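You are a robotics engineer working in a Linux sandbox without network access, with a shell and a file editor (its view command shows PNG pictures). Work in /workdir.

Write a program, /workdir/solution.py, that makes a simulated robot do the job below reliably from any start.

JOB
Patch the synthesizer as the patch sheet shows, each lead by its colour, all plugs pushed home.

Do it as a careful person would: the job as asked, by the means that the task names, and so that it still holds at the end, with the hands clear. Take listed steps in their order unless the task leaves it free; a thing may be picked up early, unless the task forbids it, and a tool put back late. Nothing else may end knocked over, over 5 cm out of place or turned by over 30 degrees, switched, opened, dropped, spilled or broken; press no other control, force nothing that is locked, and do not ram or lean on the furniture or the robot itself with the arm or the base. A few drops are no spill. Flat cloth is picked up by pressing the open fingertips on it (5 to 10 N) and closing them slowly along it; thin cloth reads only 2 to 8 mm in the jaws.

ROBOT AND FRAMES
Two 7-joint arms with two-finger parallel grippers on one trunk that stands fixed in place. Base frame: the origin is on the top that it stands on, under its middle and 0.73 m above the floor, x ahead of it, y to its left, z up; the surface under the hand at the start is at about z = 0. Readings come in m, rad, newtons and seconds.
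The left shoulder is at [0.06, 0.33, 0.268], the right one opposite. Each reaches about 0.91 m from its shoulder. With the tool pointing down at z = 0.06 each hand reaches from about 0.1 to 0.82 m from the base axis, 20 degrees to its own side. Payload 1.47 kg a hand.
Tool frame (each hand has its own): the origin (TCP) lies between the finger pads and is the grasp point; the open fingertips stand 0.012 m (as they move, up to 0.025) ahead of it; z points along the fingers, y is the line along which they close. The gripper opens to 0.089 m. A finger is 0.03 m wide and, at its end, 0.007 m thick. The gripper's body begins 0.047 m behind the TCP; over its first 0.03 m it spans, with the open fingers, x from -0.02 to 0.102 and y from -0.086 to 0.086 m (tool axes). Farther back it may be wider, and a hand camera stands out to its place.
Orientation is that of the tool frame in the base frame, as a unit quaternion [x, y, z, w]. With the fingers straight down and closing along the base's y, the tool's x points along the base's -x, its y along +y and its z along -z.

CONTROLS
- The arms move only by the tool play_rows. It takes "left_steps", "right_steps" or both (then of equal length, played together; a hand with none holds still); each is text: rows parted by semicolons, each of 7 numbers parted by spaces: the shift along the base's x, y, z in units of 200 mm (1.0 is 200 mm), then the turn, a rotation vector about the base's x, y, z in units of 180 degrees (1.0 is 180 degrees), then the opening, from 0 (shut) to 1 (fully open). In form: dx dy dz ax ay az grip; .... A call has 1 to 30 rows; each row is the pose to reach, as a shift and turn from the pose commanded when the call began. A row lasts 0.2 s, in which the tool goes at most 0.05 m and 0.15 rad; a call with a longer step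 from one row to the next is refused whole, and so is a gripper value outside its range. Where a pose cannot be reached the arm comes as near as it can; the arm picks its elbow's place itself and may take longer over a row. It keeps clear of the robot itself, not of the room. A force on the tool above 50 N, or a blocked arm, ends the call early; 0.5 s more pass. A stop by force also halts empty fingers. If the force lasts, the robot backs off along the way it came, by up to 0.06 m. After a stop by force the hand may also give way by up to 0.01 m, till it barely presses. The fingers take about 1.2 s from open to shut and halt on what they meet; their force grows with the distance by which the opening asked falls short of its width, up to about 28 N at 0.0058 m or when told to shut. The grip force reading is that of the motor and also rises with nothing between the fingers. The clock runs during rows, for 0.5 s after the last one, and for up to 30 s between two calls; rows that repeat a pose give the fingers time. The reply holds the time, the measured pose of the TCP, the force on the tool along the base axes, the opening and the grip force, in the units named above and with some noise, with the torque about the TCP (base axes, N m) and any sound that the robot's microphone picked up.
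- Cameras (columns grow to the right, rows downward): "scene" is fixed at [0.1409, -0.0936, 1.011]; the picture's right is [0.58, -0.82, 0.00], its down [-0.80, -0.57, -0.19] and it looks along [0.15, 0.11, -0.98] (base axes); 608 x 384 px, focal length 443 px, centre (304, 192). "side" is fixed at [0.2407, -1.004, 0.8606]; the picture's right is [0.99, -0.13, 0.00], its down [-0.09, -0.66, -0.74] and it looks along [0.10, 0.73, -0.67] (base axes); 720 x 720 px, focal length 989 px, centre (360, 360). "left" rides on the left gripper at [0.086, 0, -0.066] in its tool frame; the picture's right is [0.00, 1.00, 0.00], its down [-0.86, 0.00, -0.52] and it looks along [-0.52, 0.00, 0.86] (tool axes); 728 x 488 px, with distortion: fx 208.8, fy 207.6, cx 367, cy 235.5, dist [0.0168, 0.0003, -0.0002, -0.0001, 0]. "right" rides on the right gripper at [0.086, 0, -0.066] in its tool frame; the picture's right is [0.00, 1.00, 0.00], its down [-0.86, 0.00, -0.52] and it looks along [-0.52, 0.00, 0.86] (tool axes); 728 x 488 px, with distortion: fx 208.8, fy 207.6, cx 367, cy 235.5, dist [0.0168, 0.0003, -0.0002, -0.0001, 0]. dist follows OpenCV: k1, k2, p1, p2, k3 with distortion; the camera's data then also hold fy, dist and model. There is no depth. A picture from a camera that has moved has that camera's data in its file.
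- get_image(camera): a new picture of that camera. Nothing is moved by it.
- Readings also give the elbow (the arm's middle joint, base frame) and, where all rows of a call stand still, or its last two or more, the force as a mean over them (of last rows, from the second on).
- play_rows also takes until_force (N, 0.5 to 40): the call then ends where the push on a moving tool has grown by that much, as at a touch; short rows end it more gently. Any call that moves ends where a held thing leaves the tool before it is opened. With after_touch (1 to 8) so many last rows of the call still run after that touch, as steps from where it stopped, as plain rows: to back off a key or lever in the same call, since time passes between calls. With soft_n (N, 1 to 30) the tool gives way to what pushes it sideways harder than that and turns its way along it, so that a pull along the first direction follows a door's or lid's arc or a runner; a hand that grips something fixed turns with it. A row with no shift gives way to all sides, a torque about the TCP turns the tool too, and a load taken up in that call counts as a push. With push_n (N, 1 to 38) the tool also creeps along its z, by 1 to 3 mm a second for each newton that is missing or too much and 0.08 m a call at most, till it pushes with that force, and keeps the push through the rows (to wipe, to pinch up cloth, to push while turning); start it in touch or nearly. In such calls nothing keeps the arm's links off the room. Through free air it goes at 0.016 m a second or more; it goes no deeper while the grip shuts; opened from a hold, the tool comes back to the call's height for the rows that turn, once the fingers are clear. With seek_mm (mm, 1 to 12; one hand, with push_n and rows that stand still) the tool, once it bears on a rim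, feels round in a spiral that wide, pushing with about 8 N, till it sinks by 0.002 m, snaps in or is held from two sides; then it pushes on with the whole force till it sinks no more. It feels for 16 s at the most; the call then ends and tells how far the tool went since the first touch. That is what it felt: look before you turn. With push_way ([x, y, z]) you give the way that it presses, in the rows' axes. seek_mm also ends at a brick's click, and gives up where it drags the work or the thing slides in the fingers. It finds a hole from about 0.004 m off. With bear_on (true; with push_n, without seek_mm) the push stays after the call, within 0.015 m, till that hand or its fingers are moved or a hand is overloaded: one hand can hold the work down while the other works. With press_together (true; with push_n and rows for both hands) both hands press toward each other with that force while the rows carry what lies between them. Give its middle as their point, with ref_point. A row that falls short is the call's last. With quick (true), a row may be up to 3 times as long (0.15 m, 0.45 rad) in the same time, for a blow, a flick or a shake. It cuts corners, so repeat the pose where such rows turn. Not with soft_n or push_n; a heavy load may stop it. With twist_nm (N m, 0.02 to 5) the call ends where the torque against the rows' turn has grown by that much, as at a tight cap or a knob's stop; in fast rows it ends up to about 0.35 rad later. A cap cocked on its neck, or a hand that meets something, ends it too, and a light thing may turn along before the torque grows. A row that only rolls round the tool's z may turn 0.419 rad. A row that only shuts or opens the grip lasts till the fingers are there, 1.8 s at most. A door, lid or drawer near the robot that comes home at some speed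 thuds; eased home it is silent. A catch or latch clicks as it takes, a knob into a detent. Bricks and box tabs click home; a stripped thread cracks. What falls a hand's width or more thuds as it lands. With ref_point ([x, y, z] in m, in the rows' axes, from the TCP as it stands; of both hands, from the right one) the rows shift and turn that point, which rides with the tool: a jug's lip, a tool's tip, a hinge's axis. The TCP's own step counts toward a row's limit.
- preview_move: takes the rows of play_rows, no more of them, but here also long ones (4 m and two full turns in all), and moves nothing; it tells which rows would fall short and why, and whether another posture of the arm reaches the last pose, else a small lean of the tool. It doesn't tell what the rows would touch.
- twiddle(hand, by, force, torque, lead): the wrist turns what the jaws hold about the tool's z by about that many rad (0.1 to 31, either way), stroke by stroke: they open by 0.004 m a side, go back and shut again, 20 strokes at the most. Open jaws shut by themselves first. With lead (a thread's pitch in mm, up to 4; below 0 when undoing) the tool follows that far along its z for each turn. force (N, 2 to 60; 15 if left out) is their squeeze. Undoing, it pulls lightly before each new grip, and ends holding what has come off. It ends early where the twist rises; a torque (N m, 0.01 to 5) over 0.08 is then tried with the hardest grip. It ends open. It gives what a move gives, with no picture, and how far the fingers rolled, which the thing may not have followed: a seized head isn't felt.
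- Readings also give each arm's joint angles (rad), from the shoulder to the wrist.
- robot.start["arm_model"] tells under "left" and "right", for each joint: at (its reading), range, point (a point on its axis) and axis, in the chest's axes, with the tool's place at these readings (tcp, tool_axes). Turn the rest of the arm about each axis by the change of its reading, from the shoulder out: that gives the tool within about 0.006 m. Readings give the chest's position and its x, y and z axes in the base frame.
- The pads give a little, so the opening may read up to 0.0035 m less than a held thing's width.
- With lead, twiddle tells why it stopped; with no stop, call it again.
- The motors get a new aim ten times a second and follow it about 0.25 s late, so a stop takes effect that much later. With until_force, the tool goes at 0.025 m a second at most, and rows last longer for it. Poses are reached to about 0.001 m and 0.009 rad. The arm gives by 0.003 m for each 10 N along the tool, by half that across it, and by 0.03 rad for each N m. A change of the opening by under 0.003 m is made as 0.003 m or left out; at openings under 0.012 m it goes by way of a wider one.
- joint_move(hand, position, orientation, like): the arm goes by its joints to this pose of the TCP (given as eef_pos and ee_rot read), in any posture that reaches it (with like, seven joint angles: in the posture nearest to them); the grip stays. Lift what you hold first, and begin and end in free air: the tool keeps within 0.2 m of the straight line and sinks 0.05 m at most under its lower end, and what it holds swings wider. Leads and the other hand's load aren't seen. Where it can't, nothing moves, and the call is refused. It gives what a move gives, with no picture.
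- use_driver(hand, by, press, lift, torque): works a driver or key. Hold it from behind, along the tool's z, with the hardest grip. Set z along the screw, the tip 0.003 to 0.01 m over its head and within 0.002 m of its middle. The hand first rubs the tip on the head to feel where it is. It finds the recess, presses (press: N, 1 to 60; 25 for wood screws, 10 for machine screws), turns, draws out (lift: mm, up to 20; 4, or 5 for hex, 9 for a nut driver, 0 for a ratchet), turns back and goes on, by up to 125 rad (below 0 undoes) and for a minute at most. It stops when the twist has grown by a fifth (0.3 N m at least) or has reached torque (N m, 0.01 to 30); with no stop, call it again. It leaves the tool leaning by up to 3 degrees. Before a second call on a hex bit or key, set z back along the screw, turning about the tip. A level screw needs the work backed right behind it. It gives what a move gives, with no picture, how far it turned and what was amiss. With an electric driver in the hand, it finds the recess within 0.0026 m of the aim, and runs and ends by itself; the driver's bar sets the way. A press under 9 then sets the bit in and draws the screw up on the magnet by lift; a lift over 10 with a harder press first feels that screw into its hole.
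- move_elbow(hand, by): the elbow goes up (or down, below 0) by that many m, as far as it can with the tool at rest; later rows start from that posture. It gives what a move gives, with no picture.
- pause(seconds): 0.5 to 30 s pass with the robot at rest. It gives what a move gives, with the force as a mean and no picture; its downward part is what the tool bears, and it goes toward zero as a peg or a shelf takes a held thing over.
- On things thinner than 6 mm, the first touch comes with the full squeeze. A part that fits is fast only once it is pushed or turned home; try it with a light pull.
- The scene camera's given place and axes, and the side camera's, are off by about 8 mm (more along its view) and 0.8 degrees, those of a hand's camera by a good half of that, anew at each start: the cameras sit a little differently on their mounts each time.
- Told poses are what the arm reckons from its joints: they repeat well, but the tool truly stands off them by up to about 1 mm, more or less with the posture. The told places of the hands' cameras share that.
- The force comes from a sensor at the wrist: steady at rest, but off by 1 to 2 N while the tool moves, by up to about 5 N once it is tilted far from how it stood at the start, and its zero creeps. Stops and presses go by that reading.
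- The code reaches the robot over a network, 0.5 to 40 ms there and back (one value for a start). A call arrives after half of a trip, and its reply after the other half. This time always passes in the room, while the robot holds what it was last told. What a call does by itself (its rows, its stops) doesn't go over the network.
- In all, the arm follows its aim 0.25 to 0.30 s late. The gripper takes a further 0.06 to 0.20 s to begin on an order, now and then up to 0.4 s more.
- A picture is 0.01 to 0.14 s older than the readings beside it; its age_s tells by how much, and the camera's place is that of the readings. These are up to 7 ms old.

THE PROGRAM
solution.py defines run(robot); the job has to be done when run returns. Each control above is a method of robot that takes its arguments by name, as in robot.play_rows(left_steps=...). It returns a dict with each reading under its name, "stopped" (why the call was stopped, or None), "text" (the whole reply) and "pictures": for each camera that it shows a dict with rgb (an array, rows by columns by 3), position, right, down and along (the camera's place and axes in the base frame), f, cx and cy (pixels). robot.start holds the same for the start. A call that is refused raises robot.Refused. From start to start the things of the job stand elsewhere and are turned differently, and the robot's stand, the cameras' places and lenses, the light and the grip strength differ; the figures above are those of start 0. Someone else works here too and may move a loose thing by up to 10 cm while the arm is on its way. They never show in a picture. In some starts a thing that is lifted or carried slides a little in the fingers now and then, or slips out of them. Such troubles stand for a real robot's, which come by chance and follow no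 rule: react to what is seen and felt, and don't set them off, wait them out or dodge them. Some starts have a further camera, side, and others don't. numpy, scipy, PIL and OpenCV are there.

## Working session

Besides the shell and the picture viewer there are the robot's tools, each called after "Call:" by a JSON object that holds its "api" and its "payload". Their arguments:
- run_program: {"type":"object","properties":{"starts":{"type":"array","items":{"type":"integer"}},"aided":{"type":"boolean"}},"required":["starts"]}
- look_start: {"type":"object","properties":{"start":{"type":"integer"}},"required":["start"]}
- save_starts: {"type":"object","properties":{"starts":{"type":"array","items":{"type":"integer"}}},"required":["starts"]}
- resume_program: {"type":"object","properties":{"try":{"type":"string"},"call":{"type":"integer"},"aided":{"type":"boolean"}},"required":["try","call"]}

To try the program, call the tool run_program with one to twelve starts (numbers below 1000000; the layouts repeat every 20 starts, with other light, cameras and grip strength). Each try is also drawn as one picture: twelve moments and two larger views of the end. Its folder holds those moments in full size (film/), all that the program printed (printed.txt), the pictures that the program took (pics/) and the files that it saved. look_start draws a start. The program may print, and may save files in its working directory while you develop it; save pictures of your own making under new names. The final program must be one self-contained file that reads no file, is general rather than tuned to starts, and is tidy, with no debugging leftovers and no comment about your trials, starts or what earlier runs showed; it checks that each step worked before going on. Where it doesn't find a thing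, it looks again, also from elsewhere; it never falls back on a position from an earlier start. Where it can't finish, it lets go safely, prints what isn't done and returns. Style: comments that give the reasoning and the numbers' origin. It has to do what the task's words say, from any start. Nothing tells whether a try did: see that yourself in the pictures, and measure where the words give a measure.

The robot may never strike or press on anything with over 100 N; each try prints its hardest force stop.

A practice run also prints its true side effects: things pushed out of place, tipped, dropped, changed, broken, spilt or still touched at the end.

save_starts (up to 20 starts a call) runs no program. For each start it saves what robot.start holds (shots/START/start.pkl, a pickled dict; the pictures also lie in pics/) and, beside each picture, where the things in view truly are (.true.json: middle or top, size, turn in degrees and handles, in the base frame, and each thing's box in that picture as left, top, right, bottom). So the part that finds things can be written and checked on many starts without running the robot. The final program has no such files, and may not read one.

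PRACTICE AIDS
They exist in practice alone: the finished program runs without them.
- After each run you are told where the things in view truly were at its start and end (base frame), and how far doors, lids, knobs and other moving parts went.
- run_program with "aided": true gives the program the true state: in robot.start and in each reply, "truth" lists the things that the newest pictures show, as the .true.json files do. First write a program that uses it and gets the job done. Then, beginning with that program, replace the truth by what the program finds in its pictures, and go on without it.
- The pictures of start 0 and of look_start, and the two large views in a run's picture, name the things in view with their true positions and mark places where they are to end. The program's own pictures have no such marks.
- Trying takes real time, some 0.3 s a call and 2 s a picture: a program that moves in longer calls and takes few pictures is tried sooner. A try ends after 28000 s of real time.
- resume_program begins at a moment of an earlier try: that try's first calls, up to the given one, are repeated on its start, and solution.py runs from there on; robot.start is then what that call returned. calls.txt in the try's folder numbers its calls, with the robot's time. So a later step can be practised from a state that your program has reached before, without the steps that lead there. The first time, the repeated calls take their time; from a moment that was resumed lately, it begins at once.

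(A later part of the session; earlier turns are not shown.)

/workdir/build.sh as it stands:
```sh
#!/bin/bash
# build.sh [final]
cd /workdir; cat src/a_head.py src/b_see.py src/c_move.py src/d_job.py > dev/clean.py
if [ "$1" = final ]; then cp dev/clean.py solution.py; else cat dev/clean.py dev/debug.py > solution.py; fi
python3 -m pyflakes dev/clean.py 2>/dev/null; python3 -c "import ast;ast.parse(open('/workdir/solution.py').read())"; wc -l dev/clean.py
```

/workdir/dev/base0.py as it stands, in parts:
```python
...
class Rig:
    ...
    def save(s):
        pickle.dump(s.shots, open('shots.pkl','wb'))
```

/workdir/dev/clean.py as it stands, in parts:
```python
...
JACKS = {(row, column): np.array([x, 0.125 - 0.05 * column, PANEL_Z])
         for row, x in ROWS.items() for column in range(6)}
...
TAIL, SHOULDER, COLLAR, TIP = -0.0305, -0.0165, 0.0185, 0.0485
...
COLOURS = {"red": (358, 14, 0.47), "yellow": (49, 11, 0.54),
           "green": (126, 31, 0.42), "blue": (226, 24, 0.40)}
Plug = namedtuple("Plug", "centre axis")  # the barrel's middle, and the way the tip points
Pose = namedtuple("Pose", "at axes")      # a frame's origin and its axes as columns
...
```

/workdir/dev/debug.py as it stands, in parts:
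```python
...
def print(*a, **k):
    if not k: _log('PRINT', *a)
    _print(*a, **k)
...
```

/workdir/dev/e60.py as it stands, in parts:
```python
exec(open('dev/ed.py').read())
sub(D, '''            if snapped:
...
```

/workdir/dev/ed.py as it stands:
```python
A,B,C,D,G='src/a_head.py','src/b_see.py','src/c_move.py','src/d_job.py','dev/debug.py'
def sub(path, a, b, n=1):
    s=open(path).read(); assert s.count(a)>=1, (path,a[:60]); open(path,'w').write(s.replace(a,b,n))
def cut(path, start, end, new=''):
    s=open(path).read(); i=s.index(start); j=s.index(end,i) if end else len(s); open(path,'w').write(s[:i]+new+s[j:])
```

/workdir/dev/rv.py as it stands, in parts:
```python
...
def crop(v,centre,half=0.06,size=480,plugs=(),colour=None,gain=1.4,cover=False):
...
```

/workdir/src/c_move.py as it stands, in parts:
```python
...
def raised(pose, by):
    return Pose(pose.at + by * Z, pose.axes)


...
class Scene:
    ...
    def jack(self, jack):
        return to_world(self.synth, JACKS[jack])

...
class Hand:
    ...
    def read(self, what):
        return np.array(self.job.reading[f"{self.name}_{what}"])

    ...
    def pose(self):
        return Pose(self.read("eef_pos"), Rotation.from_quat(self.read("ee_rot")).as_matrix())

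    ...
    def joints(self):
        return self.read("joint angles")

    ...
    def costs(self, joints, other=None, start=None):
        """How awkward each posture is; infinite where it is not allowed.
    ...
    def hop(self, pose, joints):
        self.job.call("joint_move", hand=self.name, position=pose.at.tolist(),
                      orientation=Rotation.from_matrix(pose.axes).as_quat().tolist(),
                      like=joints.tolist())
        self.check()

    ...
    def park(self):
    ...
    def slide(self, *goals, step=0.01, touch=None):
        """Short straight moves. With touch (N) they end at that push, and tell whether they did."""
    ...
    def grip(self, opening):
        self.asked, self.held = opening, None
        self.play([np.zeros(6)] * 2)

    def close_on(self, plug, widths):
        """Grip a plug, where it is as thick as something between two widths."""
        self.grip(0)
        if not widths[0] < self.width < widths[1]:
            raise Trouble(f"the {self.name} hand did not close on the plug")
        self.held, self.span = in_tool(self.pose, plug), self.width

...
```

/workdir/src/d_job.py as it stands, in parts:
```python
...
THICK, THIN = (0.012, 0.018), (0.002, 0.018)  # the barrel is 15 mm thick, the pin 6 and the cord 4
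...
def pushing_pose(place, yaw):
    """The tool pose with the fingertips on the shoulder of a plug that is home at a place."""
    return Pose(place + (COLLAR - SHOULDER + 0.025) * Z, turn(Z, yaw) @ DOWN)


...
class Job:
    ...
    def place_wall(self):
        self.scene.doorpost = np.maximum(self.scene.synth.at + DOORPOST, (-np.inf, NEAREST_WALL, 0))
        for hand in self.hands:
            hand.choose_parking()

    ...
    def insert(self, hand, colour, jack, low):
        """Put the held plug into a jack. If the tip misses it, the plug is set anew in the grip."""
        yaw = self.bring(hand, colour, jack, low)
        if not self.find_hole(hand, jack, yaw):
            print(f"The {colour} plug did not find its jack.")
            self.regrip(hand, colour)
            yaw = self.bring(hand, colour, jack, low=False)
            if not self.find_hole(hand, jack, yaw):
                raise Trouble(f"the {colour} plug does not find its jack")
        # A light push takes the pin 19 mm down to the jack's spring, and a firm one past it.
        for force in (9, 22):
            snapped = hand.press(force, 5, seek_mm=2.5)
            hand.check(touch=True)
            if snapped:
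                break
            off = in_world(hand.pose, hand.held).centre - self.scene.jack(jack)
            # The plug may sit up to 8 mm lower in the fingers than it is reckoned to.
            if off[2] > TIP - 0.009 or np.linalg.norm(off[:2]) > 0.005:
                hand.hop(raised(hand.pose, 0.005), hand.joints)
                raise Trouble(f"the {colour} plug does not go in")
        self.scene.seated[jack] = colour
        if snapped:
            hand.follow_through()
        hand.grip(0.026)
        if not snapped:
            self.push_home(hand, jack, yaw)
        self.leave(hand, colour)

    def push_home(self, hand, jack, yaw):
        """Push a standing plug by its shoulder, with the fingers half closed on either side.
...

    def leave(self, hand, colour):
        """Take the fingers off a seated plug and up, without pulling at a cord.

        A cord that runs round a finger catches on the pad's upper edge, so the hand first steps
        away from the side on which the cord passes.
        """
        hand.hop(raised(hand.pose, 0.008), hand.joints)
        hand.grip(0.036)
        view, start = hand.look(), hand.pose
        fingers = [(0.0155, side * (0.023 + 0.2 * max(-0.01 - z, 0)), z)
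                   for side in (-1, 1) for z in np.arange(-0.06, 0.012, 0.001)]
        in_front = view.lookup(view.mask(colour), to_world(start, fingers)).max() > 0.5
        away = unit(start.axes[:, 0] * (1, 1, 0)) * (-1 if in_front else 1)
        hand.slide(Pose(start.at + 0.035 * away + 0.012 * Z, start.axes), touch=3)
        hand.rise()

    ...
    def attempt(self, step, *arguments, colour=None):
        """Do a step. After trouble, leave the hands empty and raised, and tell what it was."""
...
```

View /workdir/mine/a812.png

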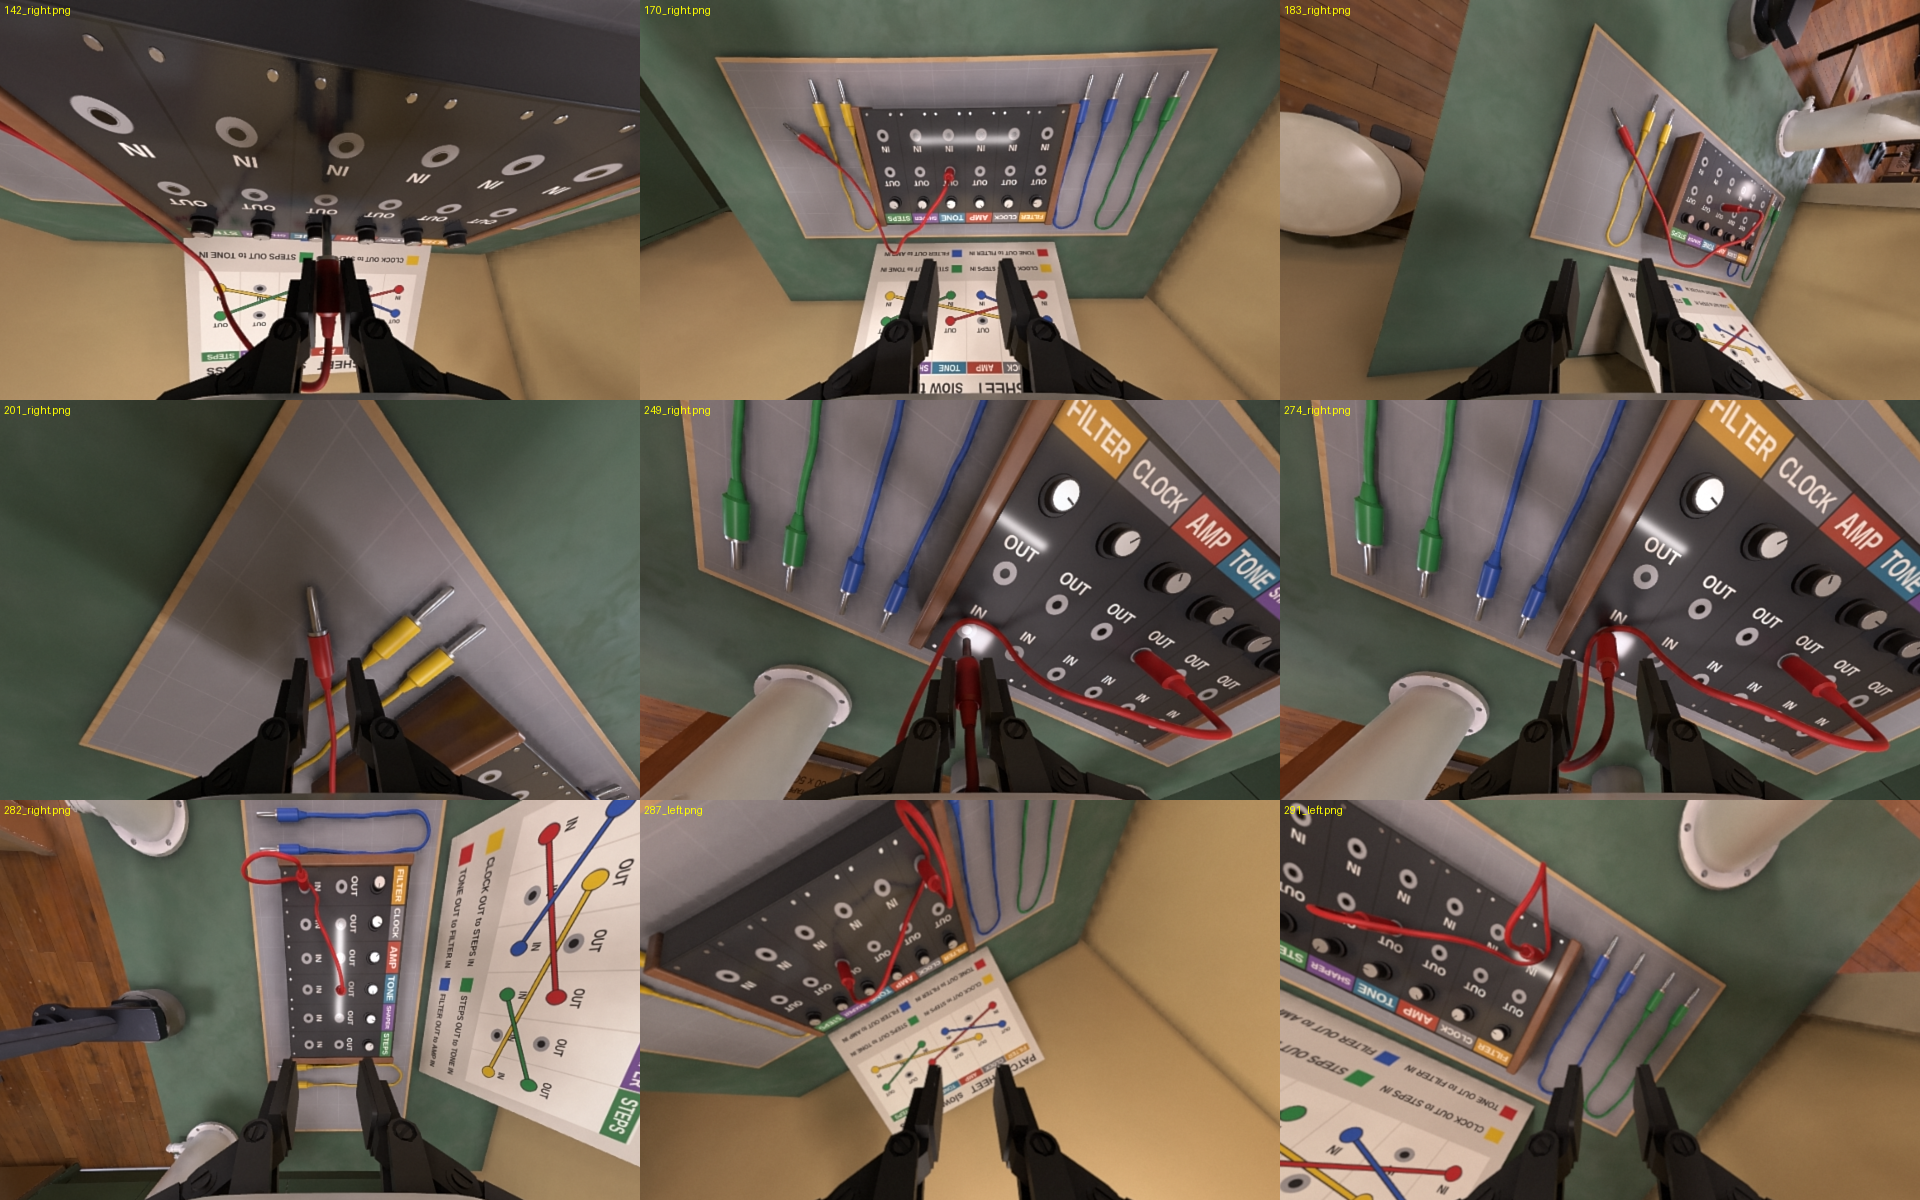

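View /workdir/mine/a815.png

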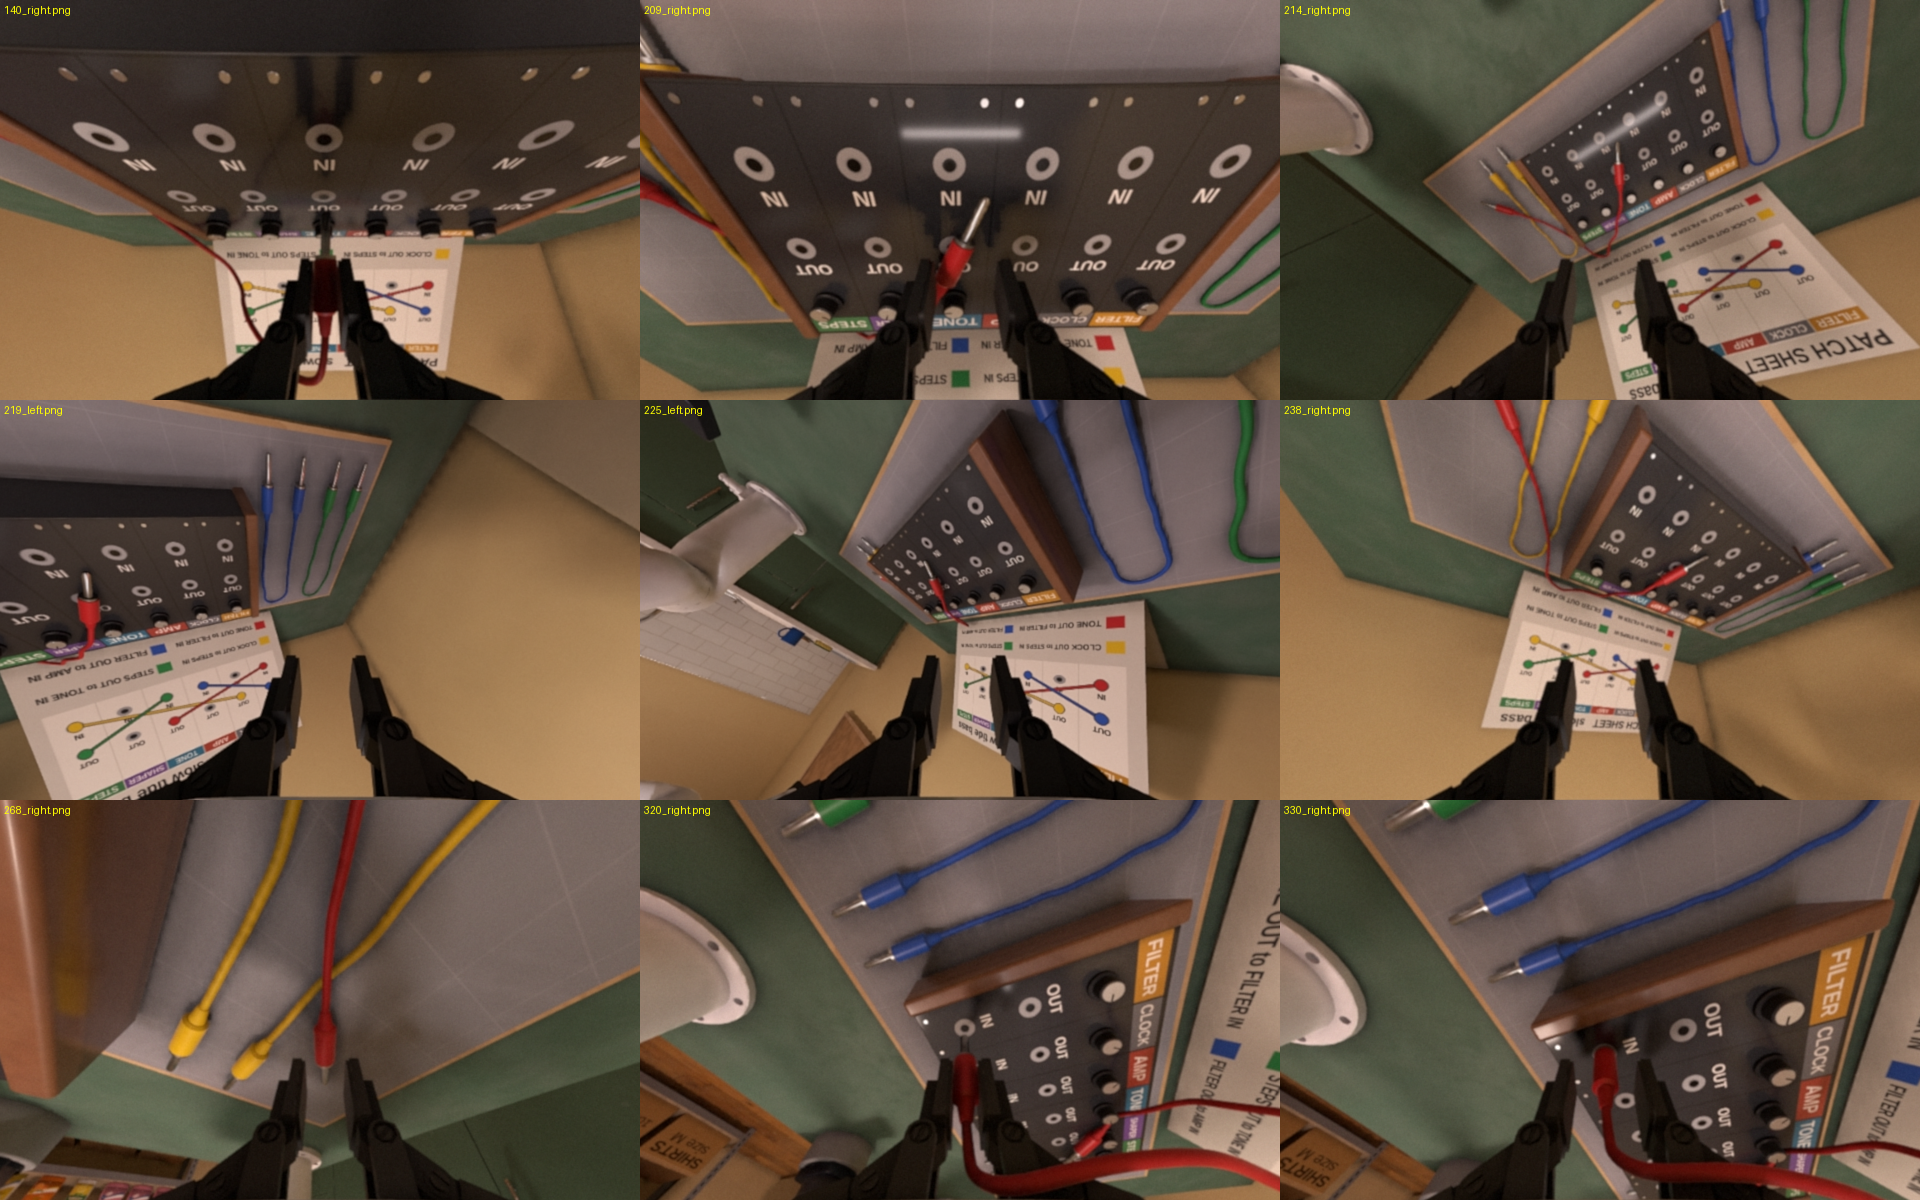

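```bash
cd /workdir; grep -n "def high_way" -A28 solution.py; grep -n "    def slide" -A32 solution.py; grep -n "    def glide" -A16 solution.py;  grep -n "    def feel_down" -A14 solution.py; grep -n "    def carry(" -A36 solution.py; grep -n "    def leash_of" -A12 solution.py; grep -n "^HOVER\|^THICK\|stalled\|felt_home\|failed_grips" solution.py; sed -n 658,672p solution.py; grep -n "def blend" -A12 solution.py
```

```text
1442:def high_way(scene, start, goal, held, leash):
1443-    """The like, but straight up, over the loops as far as the lead's length allows, and down."""
1444-    tail, marks = held.centre + TAIL * held.axis, []
1445-    outline = np.concatenate([gripper_points(0.015), plug_points(held)])
1446-    for pose in (start, *blend(start, goal, tail)):
1447-        away, lowest = to_world(pose, tail) - leash.at, to_world(pose, outline)[:, 2].min()
1448-        spare = np.sqrt(max(leash.length ** 2 - away[0] ** 2 - away[1] ** 2, 0)) - away[2]
1449-        marks.append(raised(pose, np.clip(spare, OVER_CORDS - lowest, scene.ceiling - lowest)))
1450-    return through([start, *marks, goal]), 0
1451-
1452-
1453-def plan_carry(hand, start, joints, held, jack, leash=None, but=None):
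1454-    """The best way from a tool pose to the hover over a jack: its cost, its poses and the hand's
1455-    yaw at its end. It is the high way if a leash is given, and else the low one."""
1456-    scene, place, yaws = hand.scene, hand.scene.jack(jack), np.arange(-180, 180, 10)
1457-    tools = stack([upright(held, place + (COLLAR - TIP) * Z, yaw) for yaw in yaws])
1458-    room = scene.hand_room(tools, 0.027, but)
1459-    bent = shortfall(gripper_distances(tools, 0.027, scene.cord_stems()), 0.02).sum(axis=1)
1460-    over_panel = scene.ground(carry_points(tools, CAMERA.at[None]))[:, 0] > BOARD_Z
1461-    postures, costs = hand.best_postures(tools, hand.other.parked[None])
1462-    costs += (3 * shortfall(room, 0.01) + 0.1 * bent + 0.5 * over_panel
1463-              + 0.3 * np.nan_to_num(np.abs(postures[:, 6] - joints[6])))
1464-    costs[room < 0.003] = np.inf
1465-    plans = [(np.inf, None, None)]
1466-    for i in np.argsort(costs)[:14]:
1467-        if costs[i] < plans[-1][0] and len(plans) < 3:
1468-            goal = upright(held, place + HOVER * Z, yaws[i])
1469-            poses, cost = (high_way(scene, start, goal, held, leash) if leash else
1470-                           low_way(scene, start, goal, held, but))
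1177:    def slide(self, *goals, step=0.01, touch=None):
1178-        """Short straight moves. With touch (N) they end at that push, and tell whether they did."""
1179-        if np.linalg.norm(goals[-1].at - self.pose.at) > 0.02:
1180-            self.mind_wall(goals)
1181-        now, rows = self.pose, [np.zeros(6)]
1182-        for goal in goals:
1183-            row = np.concatenate([goal.at - now.at, turn_between(now.axes, goal.axes)])
1184-            shift, spin = np.linalg.norm((row - rows[-1]).reshape(2, 3), axis=1)
1185-            count = min(int(max(shift / step, spin / 0.08)) + 1, 29 // len(goals))
1186-            rows += list(np.linspace(rows[-1], row, count + 1)[1:])
1187-        rows = np.array(rows[1:] + rows[-1:])  # the last row lets the arm settle
1188-        self.play(rows / np.repeat([0.2, np.pi], 3), **({"until_force": touch} if touch else {}))
1189-        return self.check(touch)
1190-
1191-    def feel_down(self, by, step=0.002, touch=3):
1192-        """Go down until something is touched, and tell whether it was. As a stop takes 0.25 s to
1193-        act, steps of 2 mm keep the push on something hard under 20 N."""
1194-        count = int(by / (25 * step)) + 1
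1195-        return any(self.slide(raised(self.pose, -by / count), step=step, touch=touch)
1196-                   for _ in range(count))
1197-
1198-    def grip(self, opening):
1199-        self.asked, self.held = opening, None
1200-        self.play([np.zeros(6)] * 2)
1201-
1202-    def close_on(self, plug, widths):
1203-        """Grip a plug, where it is as thick as something between two widths."""
1204-        self.grip(0)
1205-        if not widths[0] < self.width < widths[1]:
1206-            raise Trouble(f"the {self.name} hand did not close on the plug")
1207-        self.held, self.span = in_tool(self.pose, plug), self.width
1208-
1209-    def press(self, force, rows, **options):
1122:    def glide(self, goal, pivot=np.zeros(3)):
1123-        """A straight move that is too long to leave the elbow to the robot."""
1124-        path, cost = self.route(blend(self.pose, goal, pivot), self.joints)
1125-        if not np.isfinite(cost):
1126-            raise Trouble(f"the {self.name} arm has no room for a straight move")
1127-        self.follow(path, 0.002)
1128-
1129-    def creep(self, poses, touch=TUG, back=3, step=0.01):
1130-        """Go slowly through the poses, and tell whether that was done without a push or tug of
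1131-        touch (N). After one, the hand goes back along its way by so many poses."""
1132-        path, cost = self.route(poses, self.joints)
1133-        trail, before = [self.pose, *poses], self.read("wrist_force")
1134-        for first in range(0, len(poses), 4):
1135-            last = min(first + 4, len(poses))
1136-            touched = self.slide(*poses[first:last], step=step, touch=touch)
1137-            force = self.read("wrist_force")
1138-            # A pull may also build up over several calls, each of which measures anew.
1191:    def feel_down(self, by, step=0.002, touch=3):
1192-        """Go down until something is touched, and tell whether it was. As a stop takes 0.25 s to
1193-        act, steps of 2 mm keep the push on something hard under 20 N."""
1194-        count = int(by / (25 * step)) + 1
1195-        return any(self.slide(raised(self.pose, -by / count), step=step, touch=touch)
1196-                   for _ in range(count))
1197-
1198-    def grip(self, opening):
1199-        self.asked, self.held = opening, None
1200-        self.play([np.zeros(6)] * 2)
1201-
1202-    def close_on(self, plug, widths):
1203-        """Grip a plug, where it is as thick as something between two widths."""
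1204-        self.grip(0)
1205-        if not widths[0] < self.width < widths[1]:
1894:    def carry(self, hand, poses, back=3):
1895-        """Take the held plug through the poses, and tell whether it got there without a tug."""
1896-        if hand.creep(poses, back=back):
1897-            return True
1898-        print("A cord has tugged at the hand.")
1899-        self.leash -= 0.035
1900-        if self.leash < LEASH - 0.15:
1901-            raise Trouble("the cord is caught")
1902-        return False
1903-
1904-    def carry_to_any(self, hand, colour, goals):
1905-        """Take the held plug the high way to the first goal that can be reached; gives its index."""
1906-        for i, goal in enumerate(goals):
1907-            poses = high_way(self.scene, hand.pose, goal, hand.held, self.leash_of(colour))[0]
1908-            if np.isfinite(hand.route(poses, hand.joints)[1]):
1909-                return i if self.carry(hand, poses) else None
1910-        raise Trouble(f"the {hand.name} arm finds no way for the plug")
1911-
1912-    def regrip(self, hand, colour):
1913-        """While the other hand holds the pin like a vice, swing the fingers in line with the plug."""
1914-        vice = hand.other
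1915-        vice.grip(0.04)
1916-        for skip in range(0, 24, 4):
1917-            meetings = plan_meetings(hand, self.leash_of(colour))[skip:]
1918-            i = self.carry_to_any(hand, colour, [meeting[0] for meeting in meetings])
1919-            if i is None:
1920-                continue
1921-            _, waiting, choice = meetings[i]
1922-            on_pin = compose(hand.pose, vice_poses(hand.held)[choice])
1923-            closing, cost = vice.route(blend(vice.arm.tool_at(waiting), on_pin), waiting)
1924-            swing = blend(hand.pose, compose(hand.pose, along_plug(hand.held)), hand.held.centre)
1925-            if np.isfinite(cost) and np.isfinite(hand.route(swing, hand.joints, closing[-1:])[1]):
1926-                path = vice.way_to(waiting, 60)
1927-                if path is not None:
1928-                    break
1929-        else:
1930-            raise Trouble("the hands find no place to meet")
1887:    def leash_of(self, colour):
1888-        """The leash on a held plug, from its mate in a jack or lying loose."""
1889-        scene = self.scene
1890-        ends = [scene.jack(jack) + (COLLAR - TAIL) * Z for jack, own in scene.seated.items() if own == colour]
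1891-        ends += [plug.centre for plug in scene.loose[colour]]
1892-        return Leash(ends[0] if ends else self.last_seen[colour], self.leash)
1893-
1894-    def carry(self, hand, poses, back=3):
1895-        """Take the held plug through the poses, and tell whether it got there without a tug."""
1896-        if hand.creep(poses, back=back):
1897-            return True
1898-        print("A cord has tugged at the hand.")
1899-        self.leash -= 0.035
665:        self.failed_grips = []  # where the fingertips were in the grips that came to nothing
1298:THICK, THIN = (0.012, 0.018), (0.002, 0.018)  # the barrel is 15 mm thick, the pin 6 and the cord 4
1308:HOVER = 0.015  # the plug's tip over the panel when a carry ends
1373:        for tips in scene.failed_grips:
1541:        self.stalled = set()    # the jacks whose plugs stopped short of home when last pushed
1543:        self.felt_home = set()  # the jacks whose plugs a second push has found or brought home
1554:            self.felt_home.clear()
1822:        scene.failed_grips.append(to_world(tool, 0.025 * Z))  # struck off once it has served
1830:            scene.failed_grips.pop()
2027:                self.stalled.discard(jack)
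2029:        self.stalled.add(jack)
2113:        self.scene.failed_grips.pop()
2135:                self.stalled.discard(jack)
2137:            elif jack in self.stalled:  # a cord under its collar keeps it only 5 mm too high
2139:            elif jack not in self.felt_home:
2161:                    self.felt_home.add(jack)
class Scene:
    """Where things are, and how much room they leave."""

    def __init__(self):
        self.synth = self.sheet = None
        self.seated = {}  # jack: colour
        self.loose = {}   # colour: plugs last seen lying about
        self.failed_grips = []  # where the fingertips were in the grips that came to nothing
        self.doorpost = np.array([0.1, NEAREST_WALL, 0])  # until it is known

    def jack(self, jack):
        return to_world(self.synth, JACKS[jack])

    def ground(self, points, margin=0):
        """The height of the highest surface within a margin of each point's plumb line."""
626:def blend(a, b, pivot=np.zeros(3)):
627-    """Poses after a and up to b, 25 mm or 0.15 rad apart; the tool's point pivot goes straight."""
628-    start, end, spin = to_world(a, pivot), to_world(b, pivot), turn_between(a.axes, b.axes)
629-    count = int(max(np.linalg.norm(end - start) / 0.025, np.linalg.norm(spin) / 0.15)) + 1
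630-    poses = []
631-    for share in np.arange(1, count + 1) / count:
632-        axes = Rotation.from_rotvec(spin * share).as_matrix() @ a.axes
633-        poses.append(Pose(start + share * (end - start) - axes @ pivot, axes))
634-    return poses
635-
636-
637-def through(marks):
638-    return [pose for a, b in zip(marks, marks[1:]) for pose in blend(a, b)]
```

```bash
cd /workdir; cat > solution.py <<'E'
def run(robot):
    r = robot.start
    print(r["right_eef_pos"], r["right_ee_rot"], r["right_joint angles"], r["right_gripper_width"])
    def show(tag, r):
        t = robot.get_image(camera="side").get("truth") or []
        zs = [x for x in t if ("plug" in x["name"] and x["centre"][2] > 0.05) or "desktop" in x["name"]]
        print(tag, "tcp", [round(v, 4) for v in r["right_eef_pos"]], "F", r["right_wrist_force"], "w", r["right_gripper_width"],
              [(x["centre"], x.get("tilt")) for x in zs], r["stopped"], [l for l in r["text"].splitlines() if "heard" in l])
    def up(r, dz):
        p = list(r["right_eef_pos"]); p[2] += dz
        return robot.joint_move(hand="right", position=p, orientation=list(r["right_ee_rot"]), like=list(r["right_joint angles"]))
    def rows(n, g=0, dz=0):
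        return "; ".join(["0 0 %f 0 0 0 %f" % (dz / 0.2 * (i + 1) / n, g) for i in range(n)])
    show("start", r)
    r = up(r, -0.02); show("down", r)
    r = robot.play_rows(right_steps=rows(2, 0)); show("shut", r)
    for i in range(6):
        r = robot.play_rows(right_steps=rows(4, 0, 0.002 if i < 4 else 0.012), until_force=8); show("pull", r)
    robot.get_image(camera="right")
    r = robot.play_rows(right_steps=rows(6, 0, 0.05), until_force=8); show("lift", r)
    robot.get_image(camera="right")
E
```

```text
(no output)
```

Call:
{"api": "resume_program", "payload": {"try": "062_start812", "call": 230, "aided": true}}

```text
start 812: the program ran to its end; ended at 443 s after 21 calls; force stops 0; side effects: modular red b is still touched; picture: runs/063_start812/film.png
truly, at the start (base frame, m): yellow synthesizer lead middle [0.414, -0.138, 0.013]; yellow synthesizer plug middle [0.274, -0.116, 0.017], turned -90.0 degrees; yellow synthesizer plug middle [0.274, -0.16, 0.017], turned -90.0 degrees; green synthesizer lead middle [0.414, 0.387, 0.013]; green synthesizer plug middle [0.274, 0.409, 0.017], turned -90.0 degrees; green synthesizer plug middle [0.274, 0.365, 0.017], turned -90.0 degrees; red synthesizer lead middle [0.414, -0.233, 0.013]; red synthesizer plug middle [0.274, -0.211, 0.017], turned -90.0 degrees; red synthesizer plug middle [0.274, -0.255, 0.017], turned -90.0 degrees; blue synthesizer lead middle [0.414, 0.292, 0.013]; blue synthesizer plug middle [0.274, 0.314, 0.017], turned -90.0 degrees; blue synthesizer plug middle [0.274, 0.27, 0.017], turned -90.0 degrees; desktop synthesizer middle [0.369, 0.077, 0.045], turned -90.0 degrees; synthesizer kit board middle [0.369, 0.077, 0.005], turned -90.0 degrees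; patch sheet middle [0.645, 0.077, 0.133], turned -90.0 degrees
truly, at the end (base frame, m): yellow synthesizer lead middle [0.414, -0.138, 0.013]; yellow synthesizer plug middle [0.274, -0.116, 0.017], turned -90.0 degrees; yellow synthesizer plug middle [0.274, -0.16, 0.017], turned -90.0 degrees; green synthesizer lead middle [0.414, 0.387, 0.013]; green synthesizer plug middle [0.274, 0.409, 0.017], turned -90.0 degrees; green synthesizer plug middle [0.274, 0.365, 0.017], turned -90.0 degrees; red synthesizer lead middle [0.303, 0.152, 0.158]; red synthesizer plug middle [0.364, 0.052, 0.076], turned -78.0 degrees; red synthesizer plug middle [0.312, 0.204, 0.159], turned -147.0 degrees; blue synthesizer lead middle [0.414, 0.292, 0.013]; blue synthesizer plug middle [0.274, 0.314, 0.017], turned -90.0 degrees; blue synthesizer plug middle [0.274, 0.27, 0.017], turned -90.0 degrees; desktop synthesizer middle [0.37, 0.077, 0.045], turned -90.0 degrees; synthesizer kit board middle [0.37, 0.077, 0.005], turned -90.0 degrees; patch sheet middle [0.645, 0.077, 0.133], turned -90.0 degrees
[0.3086, 0.2018, 0.1322] [0.966, 0.257, 0.007, -0.003] [1.133, 0.473, 0.003, 1.689, -0.01, 0.965, 0.623] 0.0265
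start tcp [0.3086, 0.2018, 0.1322] F [-0.2, -0.1, -0.1] w 0.0265 [([0.364, 0.053, 0.076], 1), ([0.309, 0.202, 0.081], 1), ([0.37, 0.077, 0.045], 0)] None []
down tcp [0.309, 0.2018, 0.1118] F [-0.4, 0.3, -0.2] w 0.0265 [([0.364, 0.053, 0.076], 1), ([0.309, 0.202, 0.081], 1), ([0.37, 0.077, 0.045], 0)] None []
shut tcp [0.3089, 0.2019, 0.112] F [-0.5, 0.1, 0.1] w 0.0152 [([0.364, 0.053, 0.076], 1), ([0.309, 0.202, 0.081], 1), ([0.37, 0.077, 0.045], 0)] None []
pull tcp [0.3089, 0.2018, 0.1123] F [0.5, 1.4, -3.6] w 0.0152 [([0.364, 0.053, 0.076], 1), ([0.309, 0.202, 0.081], 1), ([0.37, 0.077, 0.045], 0)] None []
pull tcp [0.3088, 0.2019, 0.1129] F [0.9, 2.1, -8.0] w 0.0152 [([0.364, 0.052, 0.076], 0), ([0.309, 0.202, 0.082], 1), ([0.37, 0.077, 0.045], 0)] None []
pull tcp [0.3086, 0.202, 0.1149] F [0.2, 0.7, -9.2] w 0.0152 [([0.364, 0.052, 0.076], 0), ([0.309, 0.202, 0.084], 1), ([0.37, 0.077, 0.045], 0)] None []
pull tcp [0.3089, 0.2021, 0.1172] F [0.1, 0.4, -9.3] w 0.0152 [([0.364, 0.052, 0.076], 1), ([0.309, 0.202, 0.086], 1), ([0.37, 0.077, 0.045], 0)] None []
pull tcp [0.3085, 0.2022, 0.1328] F [0.1, 0.1, -0.3] w 0.0152 [([0.364, 0.052, 0.076], 0), ([0.312, 0.204, 0.097], 5), ([0.37, 0.077, 0.045], 0)] None []
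pull tcp [0.3086, 0.2021, 0.1448] F [0.0, 0.0, -0.6] w 0.0152 [([0.364, 0.052, 0.076], 0), ([0.312, 0.204, 0.109], 4), ([0.37, 0.077, 0.045], 0)] None []
lift tcp [0.3085, 0.2018, 0.1946] F [-0.4, 0.1, -0.4] w 0.0152 [([0.364, 0.052, 0.076], 0), ([0.312, 0.204, 0.159], 4), ([0.37, 0.077, 0.045], 0)] None []
```

```bash
cd /workdir; ls runs/063_start812/pics | grep right | grep png; python - <<'E'
from PIL import Image
import glob
k=lambda f:int(f.split('/')[-1].split('_')[0])
fs=sorted(glob.glob('runs/063_start812/pics/*right.png'),key=k)[-2:]
ss=sorted(glob.glob('runs/063_start812/pics/*side.png'),key=k)[-2:]
m=Image.new('RGB',(1456,488+480))
for i,f in enumerate(fs): m.paste(Image.open(f).convert('RGB'),(728*i,0))
for i,f in enumerate(ss): m.paste(Image.open(f).convert('RGB').crop((0,120,720,600)),(728*i,488))
m.save('mine/b812.png')
E
```

```text
290_right.png
293_right.png
```

View /workdir/mine/b812.png

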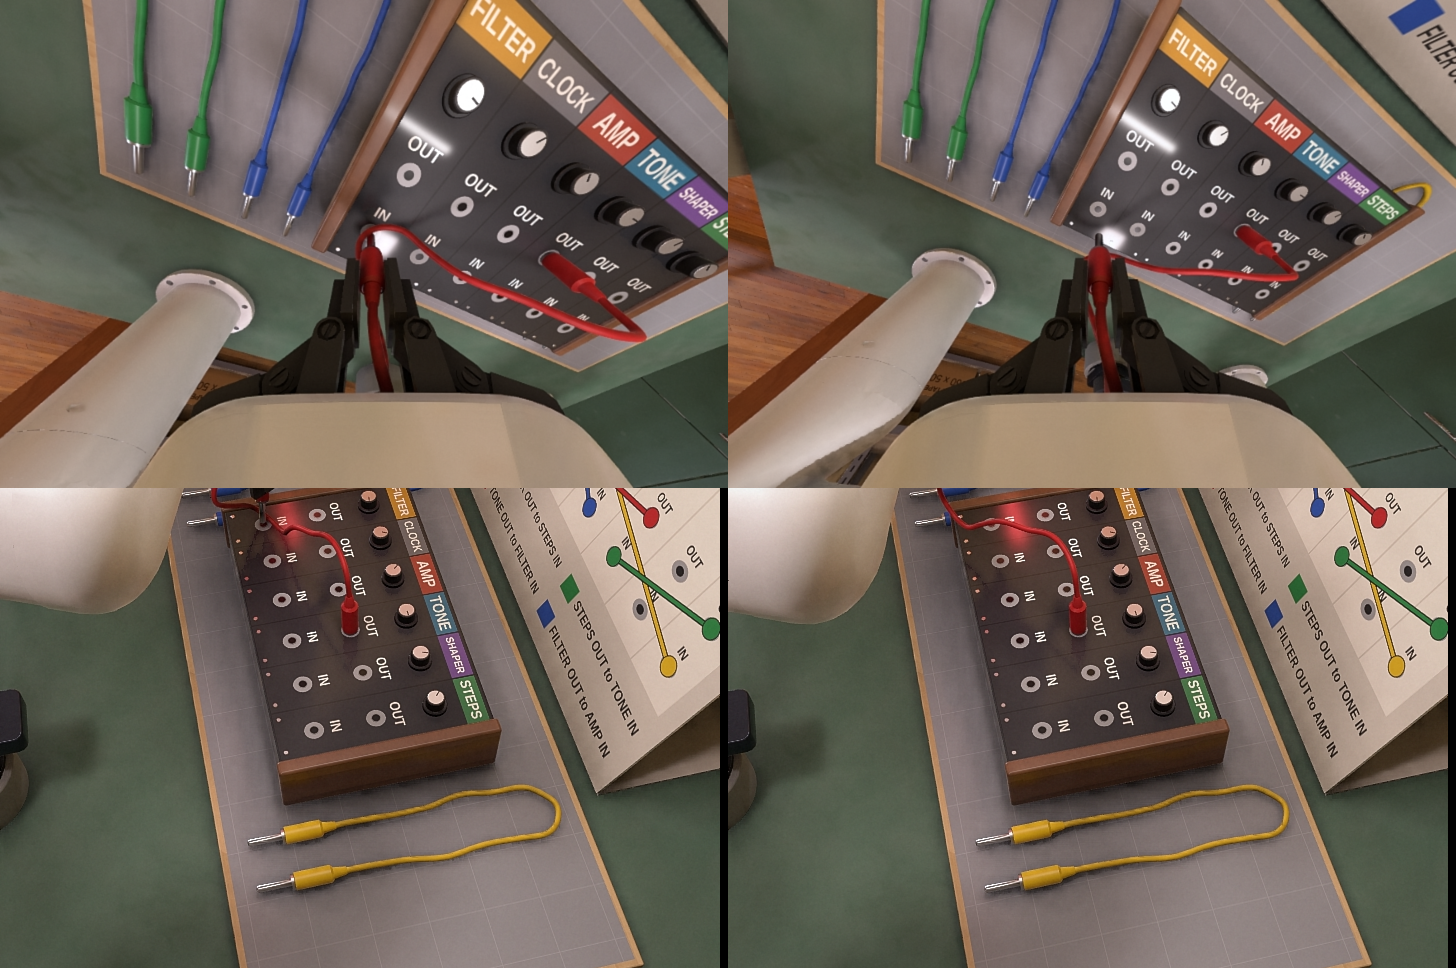

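```bash
cd /workdir; mkdir -p dev/old16 && cp src/*.py dev/old16/; python - <<'E'
exec(open('dev/ed.py').read())
for f in (B,C,D):
    if "self.failed_grips = []" in open(f).read():
        sub(f,'''        self.failed_grips = []  # where the fingertips were in the grips that came to nothing
''','''        self.failed_grips = []  # where the fingertips were in the grips that came to nothing
        self.failed_yaws = {jack: [] for jack in JACKS}  # the hand's, as a cord got under a collar
''',1)
    if "    costs[room < 0.003] = np.inf\n    plans" in open(f).read():
        sub(f,'''    costs[room < 0.003] = np.inf
    plans''','''    for yaw in scene.failed_yaws[jack]:
        costs += 4 * (np.cos(np.radians(yaws - yaw)) > 0.3)
    costs[room < 0.003] = np.inf
    plans''',1)
sub(D,'''        if not snapped:
            self.push_home(hand, jack, yaw)
        self.leave(hand, colour)
''','''        if snapped or self.push_home(hand, jack, yaw) or not self.pull_out(hand, jack, yaw):
            self.leave(hand, colour)
        else:
            self.insert(hand, colour, jack, low=False)
''',1)
sub(D,'''    def leave(self, hand, colour):
''','''    def pull_out(self, hand, jack, yaw):
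        """Take out a plug whose push has stalled a cord's thickness short; tells whether it did.

        A loop then lies under its collar. It slips off the pin as the plug is lifted, and hangs
        elsewhere when the hand comes down turned another way.
        """
        scene, start = self.scene, hand.pose
        proud = start.at[2] - pushing_pose(scene.jack(jack), yaw).at[2]
        if not 0 < proud < 0.009 or len(scene.failed_yaws[jack]) == 3:
            return False
        print(f"The {scene.seated[jack]} plug stalls short of home, and is put in anew.")
        scene.failed_yaws[jack].append(yaw)
        hand.slide(raised(start, -0.02), step=0.004, touch=4)
        hand.close_on(Plug(scene.jack(jack) + (COLLAR + proud) * Z, -Z), THICK)
        # The jack's spring lets go at about 9 N; much more would lift the synthesizer.
        if hand.slide(raised(hand.pose, 0.04), step=0.0015, touch=13):
            hand.grip(0.026)
            return False
        del scene.seated[jack]
        self.stalled.discard(jack)
        return True

    def leave(self, hand, colour):
''',1)
E
./build.sh final; cp solution.py dev/cand3.py; sed -n '/^class Job/,/def follow_synth/p' solution.py | head -60; grep -n "def ceiling" -A6 solution.py; cat >> solution.py <<'E'


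def run(robot):
    import pickle
    job = Job(robot); h = job.right; sc = job.scene
    h.hop(raised(h.pose, 0.008), h.joints); h.grip(0.036)
    h.hop(raised(h.pose, 0.06), h.joints); h.hop(raised(h.pose, 0.08), h.joints)
    for step in (job.find_synth, job.calibrate, job.find_patch): step()
    pickle.dump(dict(synth=tuple(sc.synth), sheet=tuple(sc.sheet), doorpost=sc.doorpost, patch=job.patch,
                     cams=[(h.camera.mount, h.camera.gains) for h in job.hands]), open('state.pkl', 'wb'))
    print(sc.synth.at, job.patch)
E
```

```text
2263 dev/clean.py
class Job:
    def __init__(self, robot):
        self.robot, self.reading, self.scene = robot, robot.start, Scene()
        self.left, self.right = self.hands = Hand(self, "left"), Hand(self, "right")
        self.left.other, self.right.other = self.right, self.left
        self.patch = {}
        self.leash = LEASH      # shortened whenever the lead in hand tugs
        self.stalled = set()    # the jacks whose plugs stopped short of home when last pushed
        self.proud = []         # those, and the jacks whose plugs were seen not to be home
        self.felt_home = set()  # the jacks whose plugs a second push has found or brought home
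        self.doubtful = False   # whether a plug that was put in may have come out again
        self.last_seen = {}     # colour: where to look first for its loose plugs

    def call(self, control, **arguments):
        try:
            self.reading = getattr(self.robot, control)(**arguments)
        except self.robot.Refused as refusal:
            raise Refusal(f"the robot refused a move: {refusal}") from None
        if heard(self.reading, "pop"):  # the sound of a plug being pulled from its seat
            self.doubtful = True
            self.felt_home.clear()
        if "leant on" in self.reading["text"]:
            print("An arm has touched something.")

    def hand_for(self, point):
        return self.left if point[1] > 0 else self.right

    def free_jacks(self):
        return [jack for jack in JACKS if jack not in self.scene.seated]

    def pose_hand(self, hand, at, axes):
        joints, cost = hand.best_postures(stack([Pose(np.asarray(at), axes)]))
        if not np.isfinite(cost[0]):
            raise Trouble(f"the {hand.name} hand cannot get there")
        hand.travel(joints[0])

    # ---- finding things

    def find_synth(self):
        """Find the panel, from where the hands are or else from other places."""
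        views = [hand.look() for hand in self.hands]
        for hand in self.hands:
            hand.grip(0.03)
        spots = iter(itertools.product((0.36, 0.28, 0.46), (0.12, -0.12, 0.25, -0.25)))
        while True:
            score, synth = max((find_panel(view, list(JACKS)) for view in views), key=lambda e: e[0])
            if score > 0.66:
                break
            spot = next(spots, None)
            if spot is None:
                raise Trouble("the synthesizer is nowhere to be seen")
            hand = self.hand_for(spot)
            self.pose_hand(hand, (*spot, 0.27), turn(Z, 20 * hand.side) @ DOWN)
            views = [hand.look()]
        self.scene.synth = synth
        self.place_wall()

    def place_wall(self):
        self.scene.doorpost = np.maximum(self.scene.synth.at + DOORPOST, (-np.inf, NEAREST_WALL, 0))
        for hand in self.hands:
701:    def ceiling(self):
702-        """The height over all cords."""
703-        looped = len(set(self.seated.values())) < len(self.seated)
704-        return OVER_LOOPS if looped else OVER_CORDS
705-
706-    def cord_room(self, points):
707-        """Distance from the space that the cords of seated plugs arch through."""
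```

Call:
{"api": "resume_program", "payload": {"try": "062_start812", "call": 230}}

```text
start 812: the program ran to its end; ended at 507 s after 59 calls; force stops 0; side effects: none; picture: runs/064_start812/film.png
truly, at the start (base frame, m): yellow synthesizer lead middle [0.414, -0.138, 0.013]; yellow synthesizer plug middle [0.274, -0.116, 0.017], turned -90.0 degrees; yellow synthesizer plug middle [0.274, -0.16, 0.017], turned -90.0 degrees; green synthesizer lead middle [0.414, 0.387, 0.013]; green synthesizer plug middle [0.274, 0.409, 0.017], turned -90.0 degrees; green synthesizer plug middle [0.274, 0.365, 0.017], turned -90.0 degrees; red synthesizer lead middle [0.414, -0.233, 0.013]; red synthesizer plug middle [0.274, -0.211, 0.017], turned -90.0 degrees; red synthesizer plug middle [0.274, -0.255, 0.017], turned -90.0 degrees; blue synthesizer lead middle [0.414, 0.292, 0.013]; blue synthesizer plug middle [0.274, 0.314, 0.017], turned -90.0 degrees; blue synthesizer plug middle [0.274, 0.27, 0.017], turned -90.0 degrees; desktop synthesizer middle [0.369, 0.077, 0.045], turned -90.0 degrees; synthesizer kit board middle [0.369, 0.077, 0.005], turned -90.0 degrees; patch sheet middle [0.645, 0.077, 0.133], turned -90.0 degrees
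truly, at the end (base frame, m): yellow synthesizer lead middle [0.414, -0.138, 0.013]; yellow synthesizer plug middle [0.274, -0.116, 0.017], turned -90.0 degrees; yellow synthesizer plug middle [0.274, -0.16, 0.017], turned -90.0 degrees; green synthesizer lead middle [0.414, 0.387, 0.013]; green synthesizer plug middle [0.274, 0.409, 0.017], turned -90.0 degrees; green synthesizer plug middle [0.274, 0.365, 0.017], turned -90.0 degrees; red synthesizer lead middle [0.309, 0.162, 0.119]; red synthesizer plug middle [0.364, 0.053, 0.076], turned -78.0 degrees; red synthesizer plug middle [0.309, 0.202, 0.081], turned 158.0 degrees; blue synthesizer lead middle [0.414, 0.292, 0.013]; blue synthesizer plug middle [0.274, 0.314, 0.017], turned -90.0 degrees; blue synthesizer plug middle [0.274, 0.27, 0.017], turned -90.0 degrees; patch sheet middle [0.645, 0.077, 0.133], turned -90.0 degrees; desktop synthesizer middle [0.37, 0.077, 0.045], turned -90.0 degrees; synthesizer kit board middle [0.37, 0.077, 0.005], turned -90.0 degrees
[0.36996633 0.07737448 0.        ] {'red': [('OUT', 3), ('IN', 0)], 'yellow': [('OUT', 1), ('IN', 5)], 'green': [('OUT', 5), ('IN', 3)], 'blue': [('OUT', 0), ('IN', 2)]}
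```

```bash
cd /workdir; cat > dev/h812.sh <<'X'
python - <<'E'
blob=open('runs/064_start812/state.pkl','rb').read()
src=open('dev/cand3.py').read()
src+='''

def run(robot):
    import pickle
    d = pickle.loads(%r)
    job = Job(robot); h = job.right; sc = job.scene
    sc.synth, sc.sheet, job.patch = Pose(*d["synth"]), Pose(*d["sheet"]), d["patch"]
    for hand, (m, g) in zip(job.hands, d["cams"]): hand.camera.mount, hand.camera.gains = m, g
    job.place_wall()
    jack = ("IN", 0); sc.seated = {("OUT", 3): "red", jack: "red"}; sc.loose = {c: [] for c in COLOURS}
    job.stalled.add(jack); job.last_seen["red"] = sc.jack(jack)
    x = h.pose.axes[:, 0]; yaw = np.degrees(np.arctan2(-x[1], -x[0]))
    bring = job.bring
    def b(*a, **k):
        y = bring(*a, **k); print("yaw", y, "t", job.reading["clock"], h.joints.round(2)); return y
    job.bring = b
    def step():
        print("yaw0", yaw, "pulled", job.pull_out(h, jack, yaw), h.pose.at, h.width, h.read("wrist_force"))
        job.insert(h, "red", jack, low=False)
    job.attempt(step, colour="red")
    print(sc.seated, job.stalled)
    h.park()
''' % blob
open('solution.py','w').write(src)
E
X
bash dev/h812.sh
```

```text
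(no output)
```

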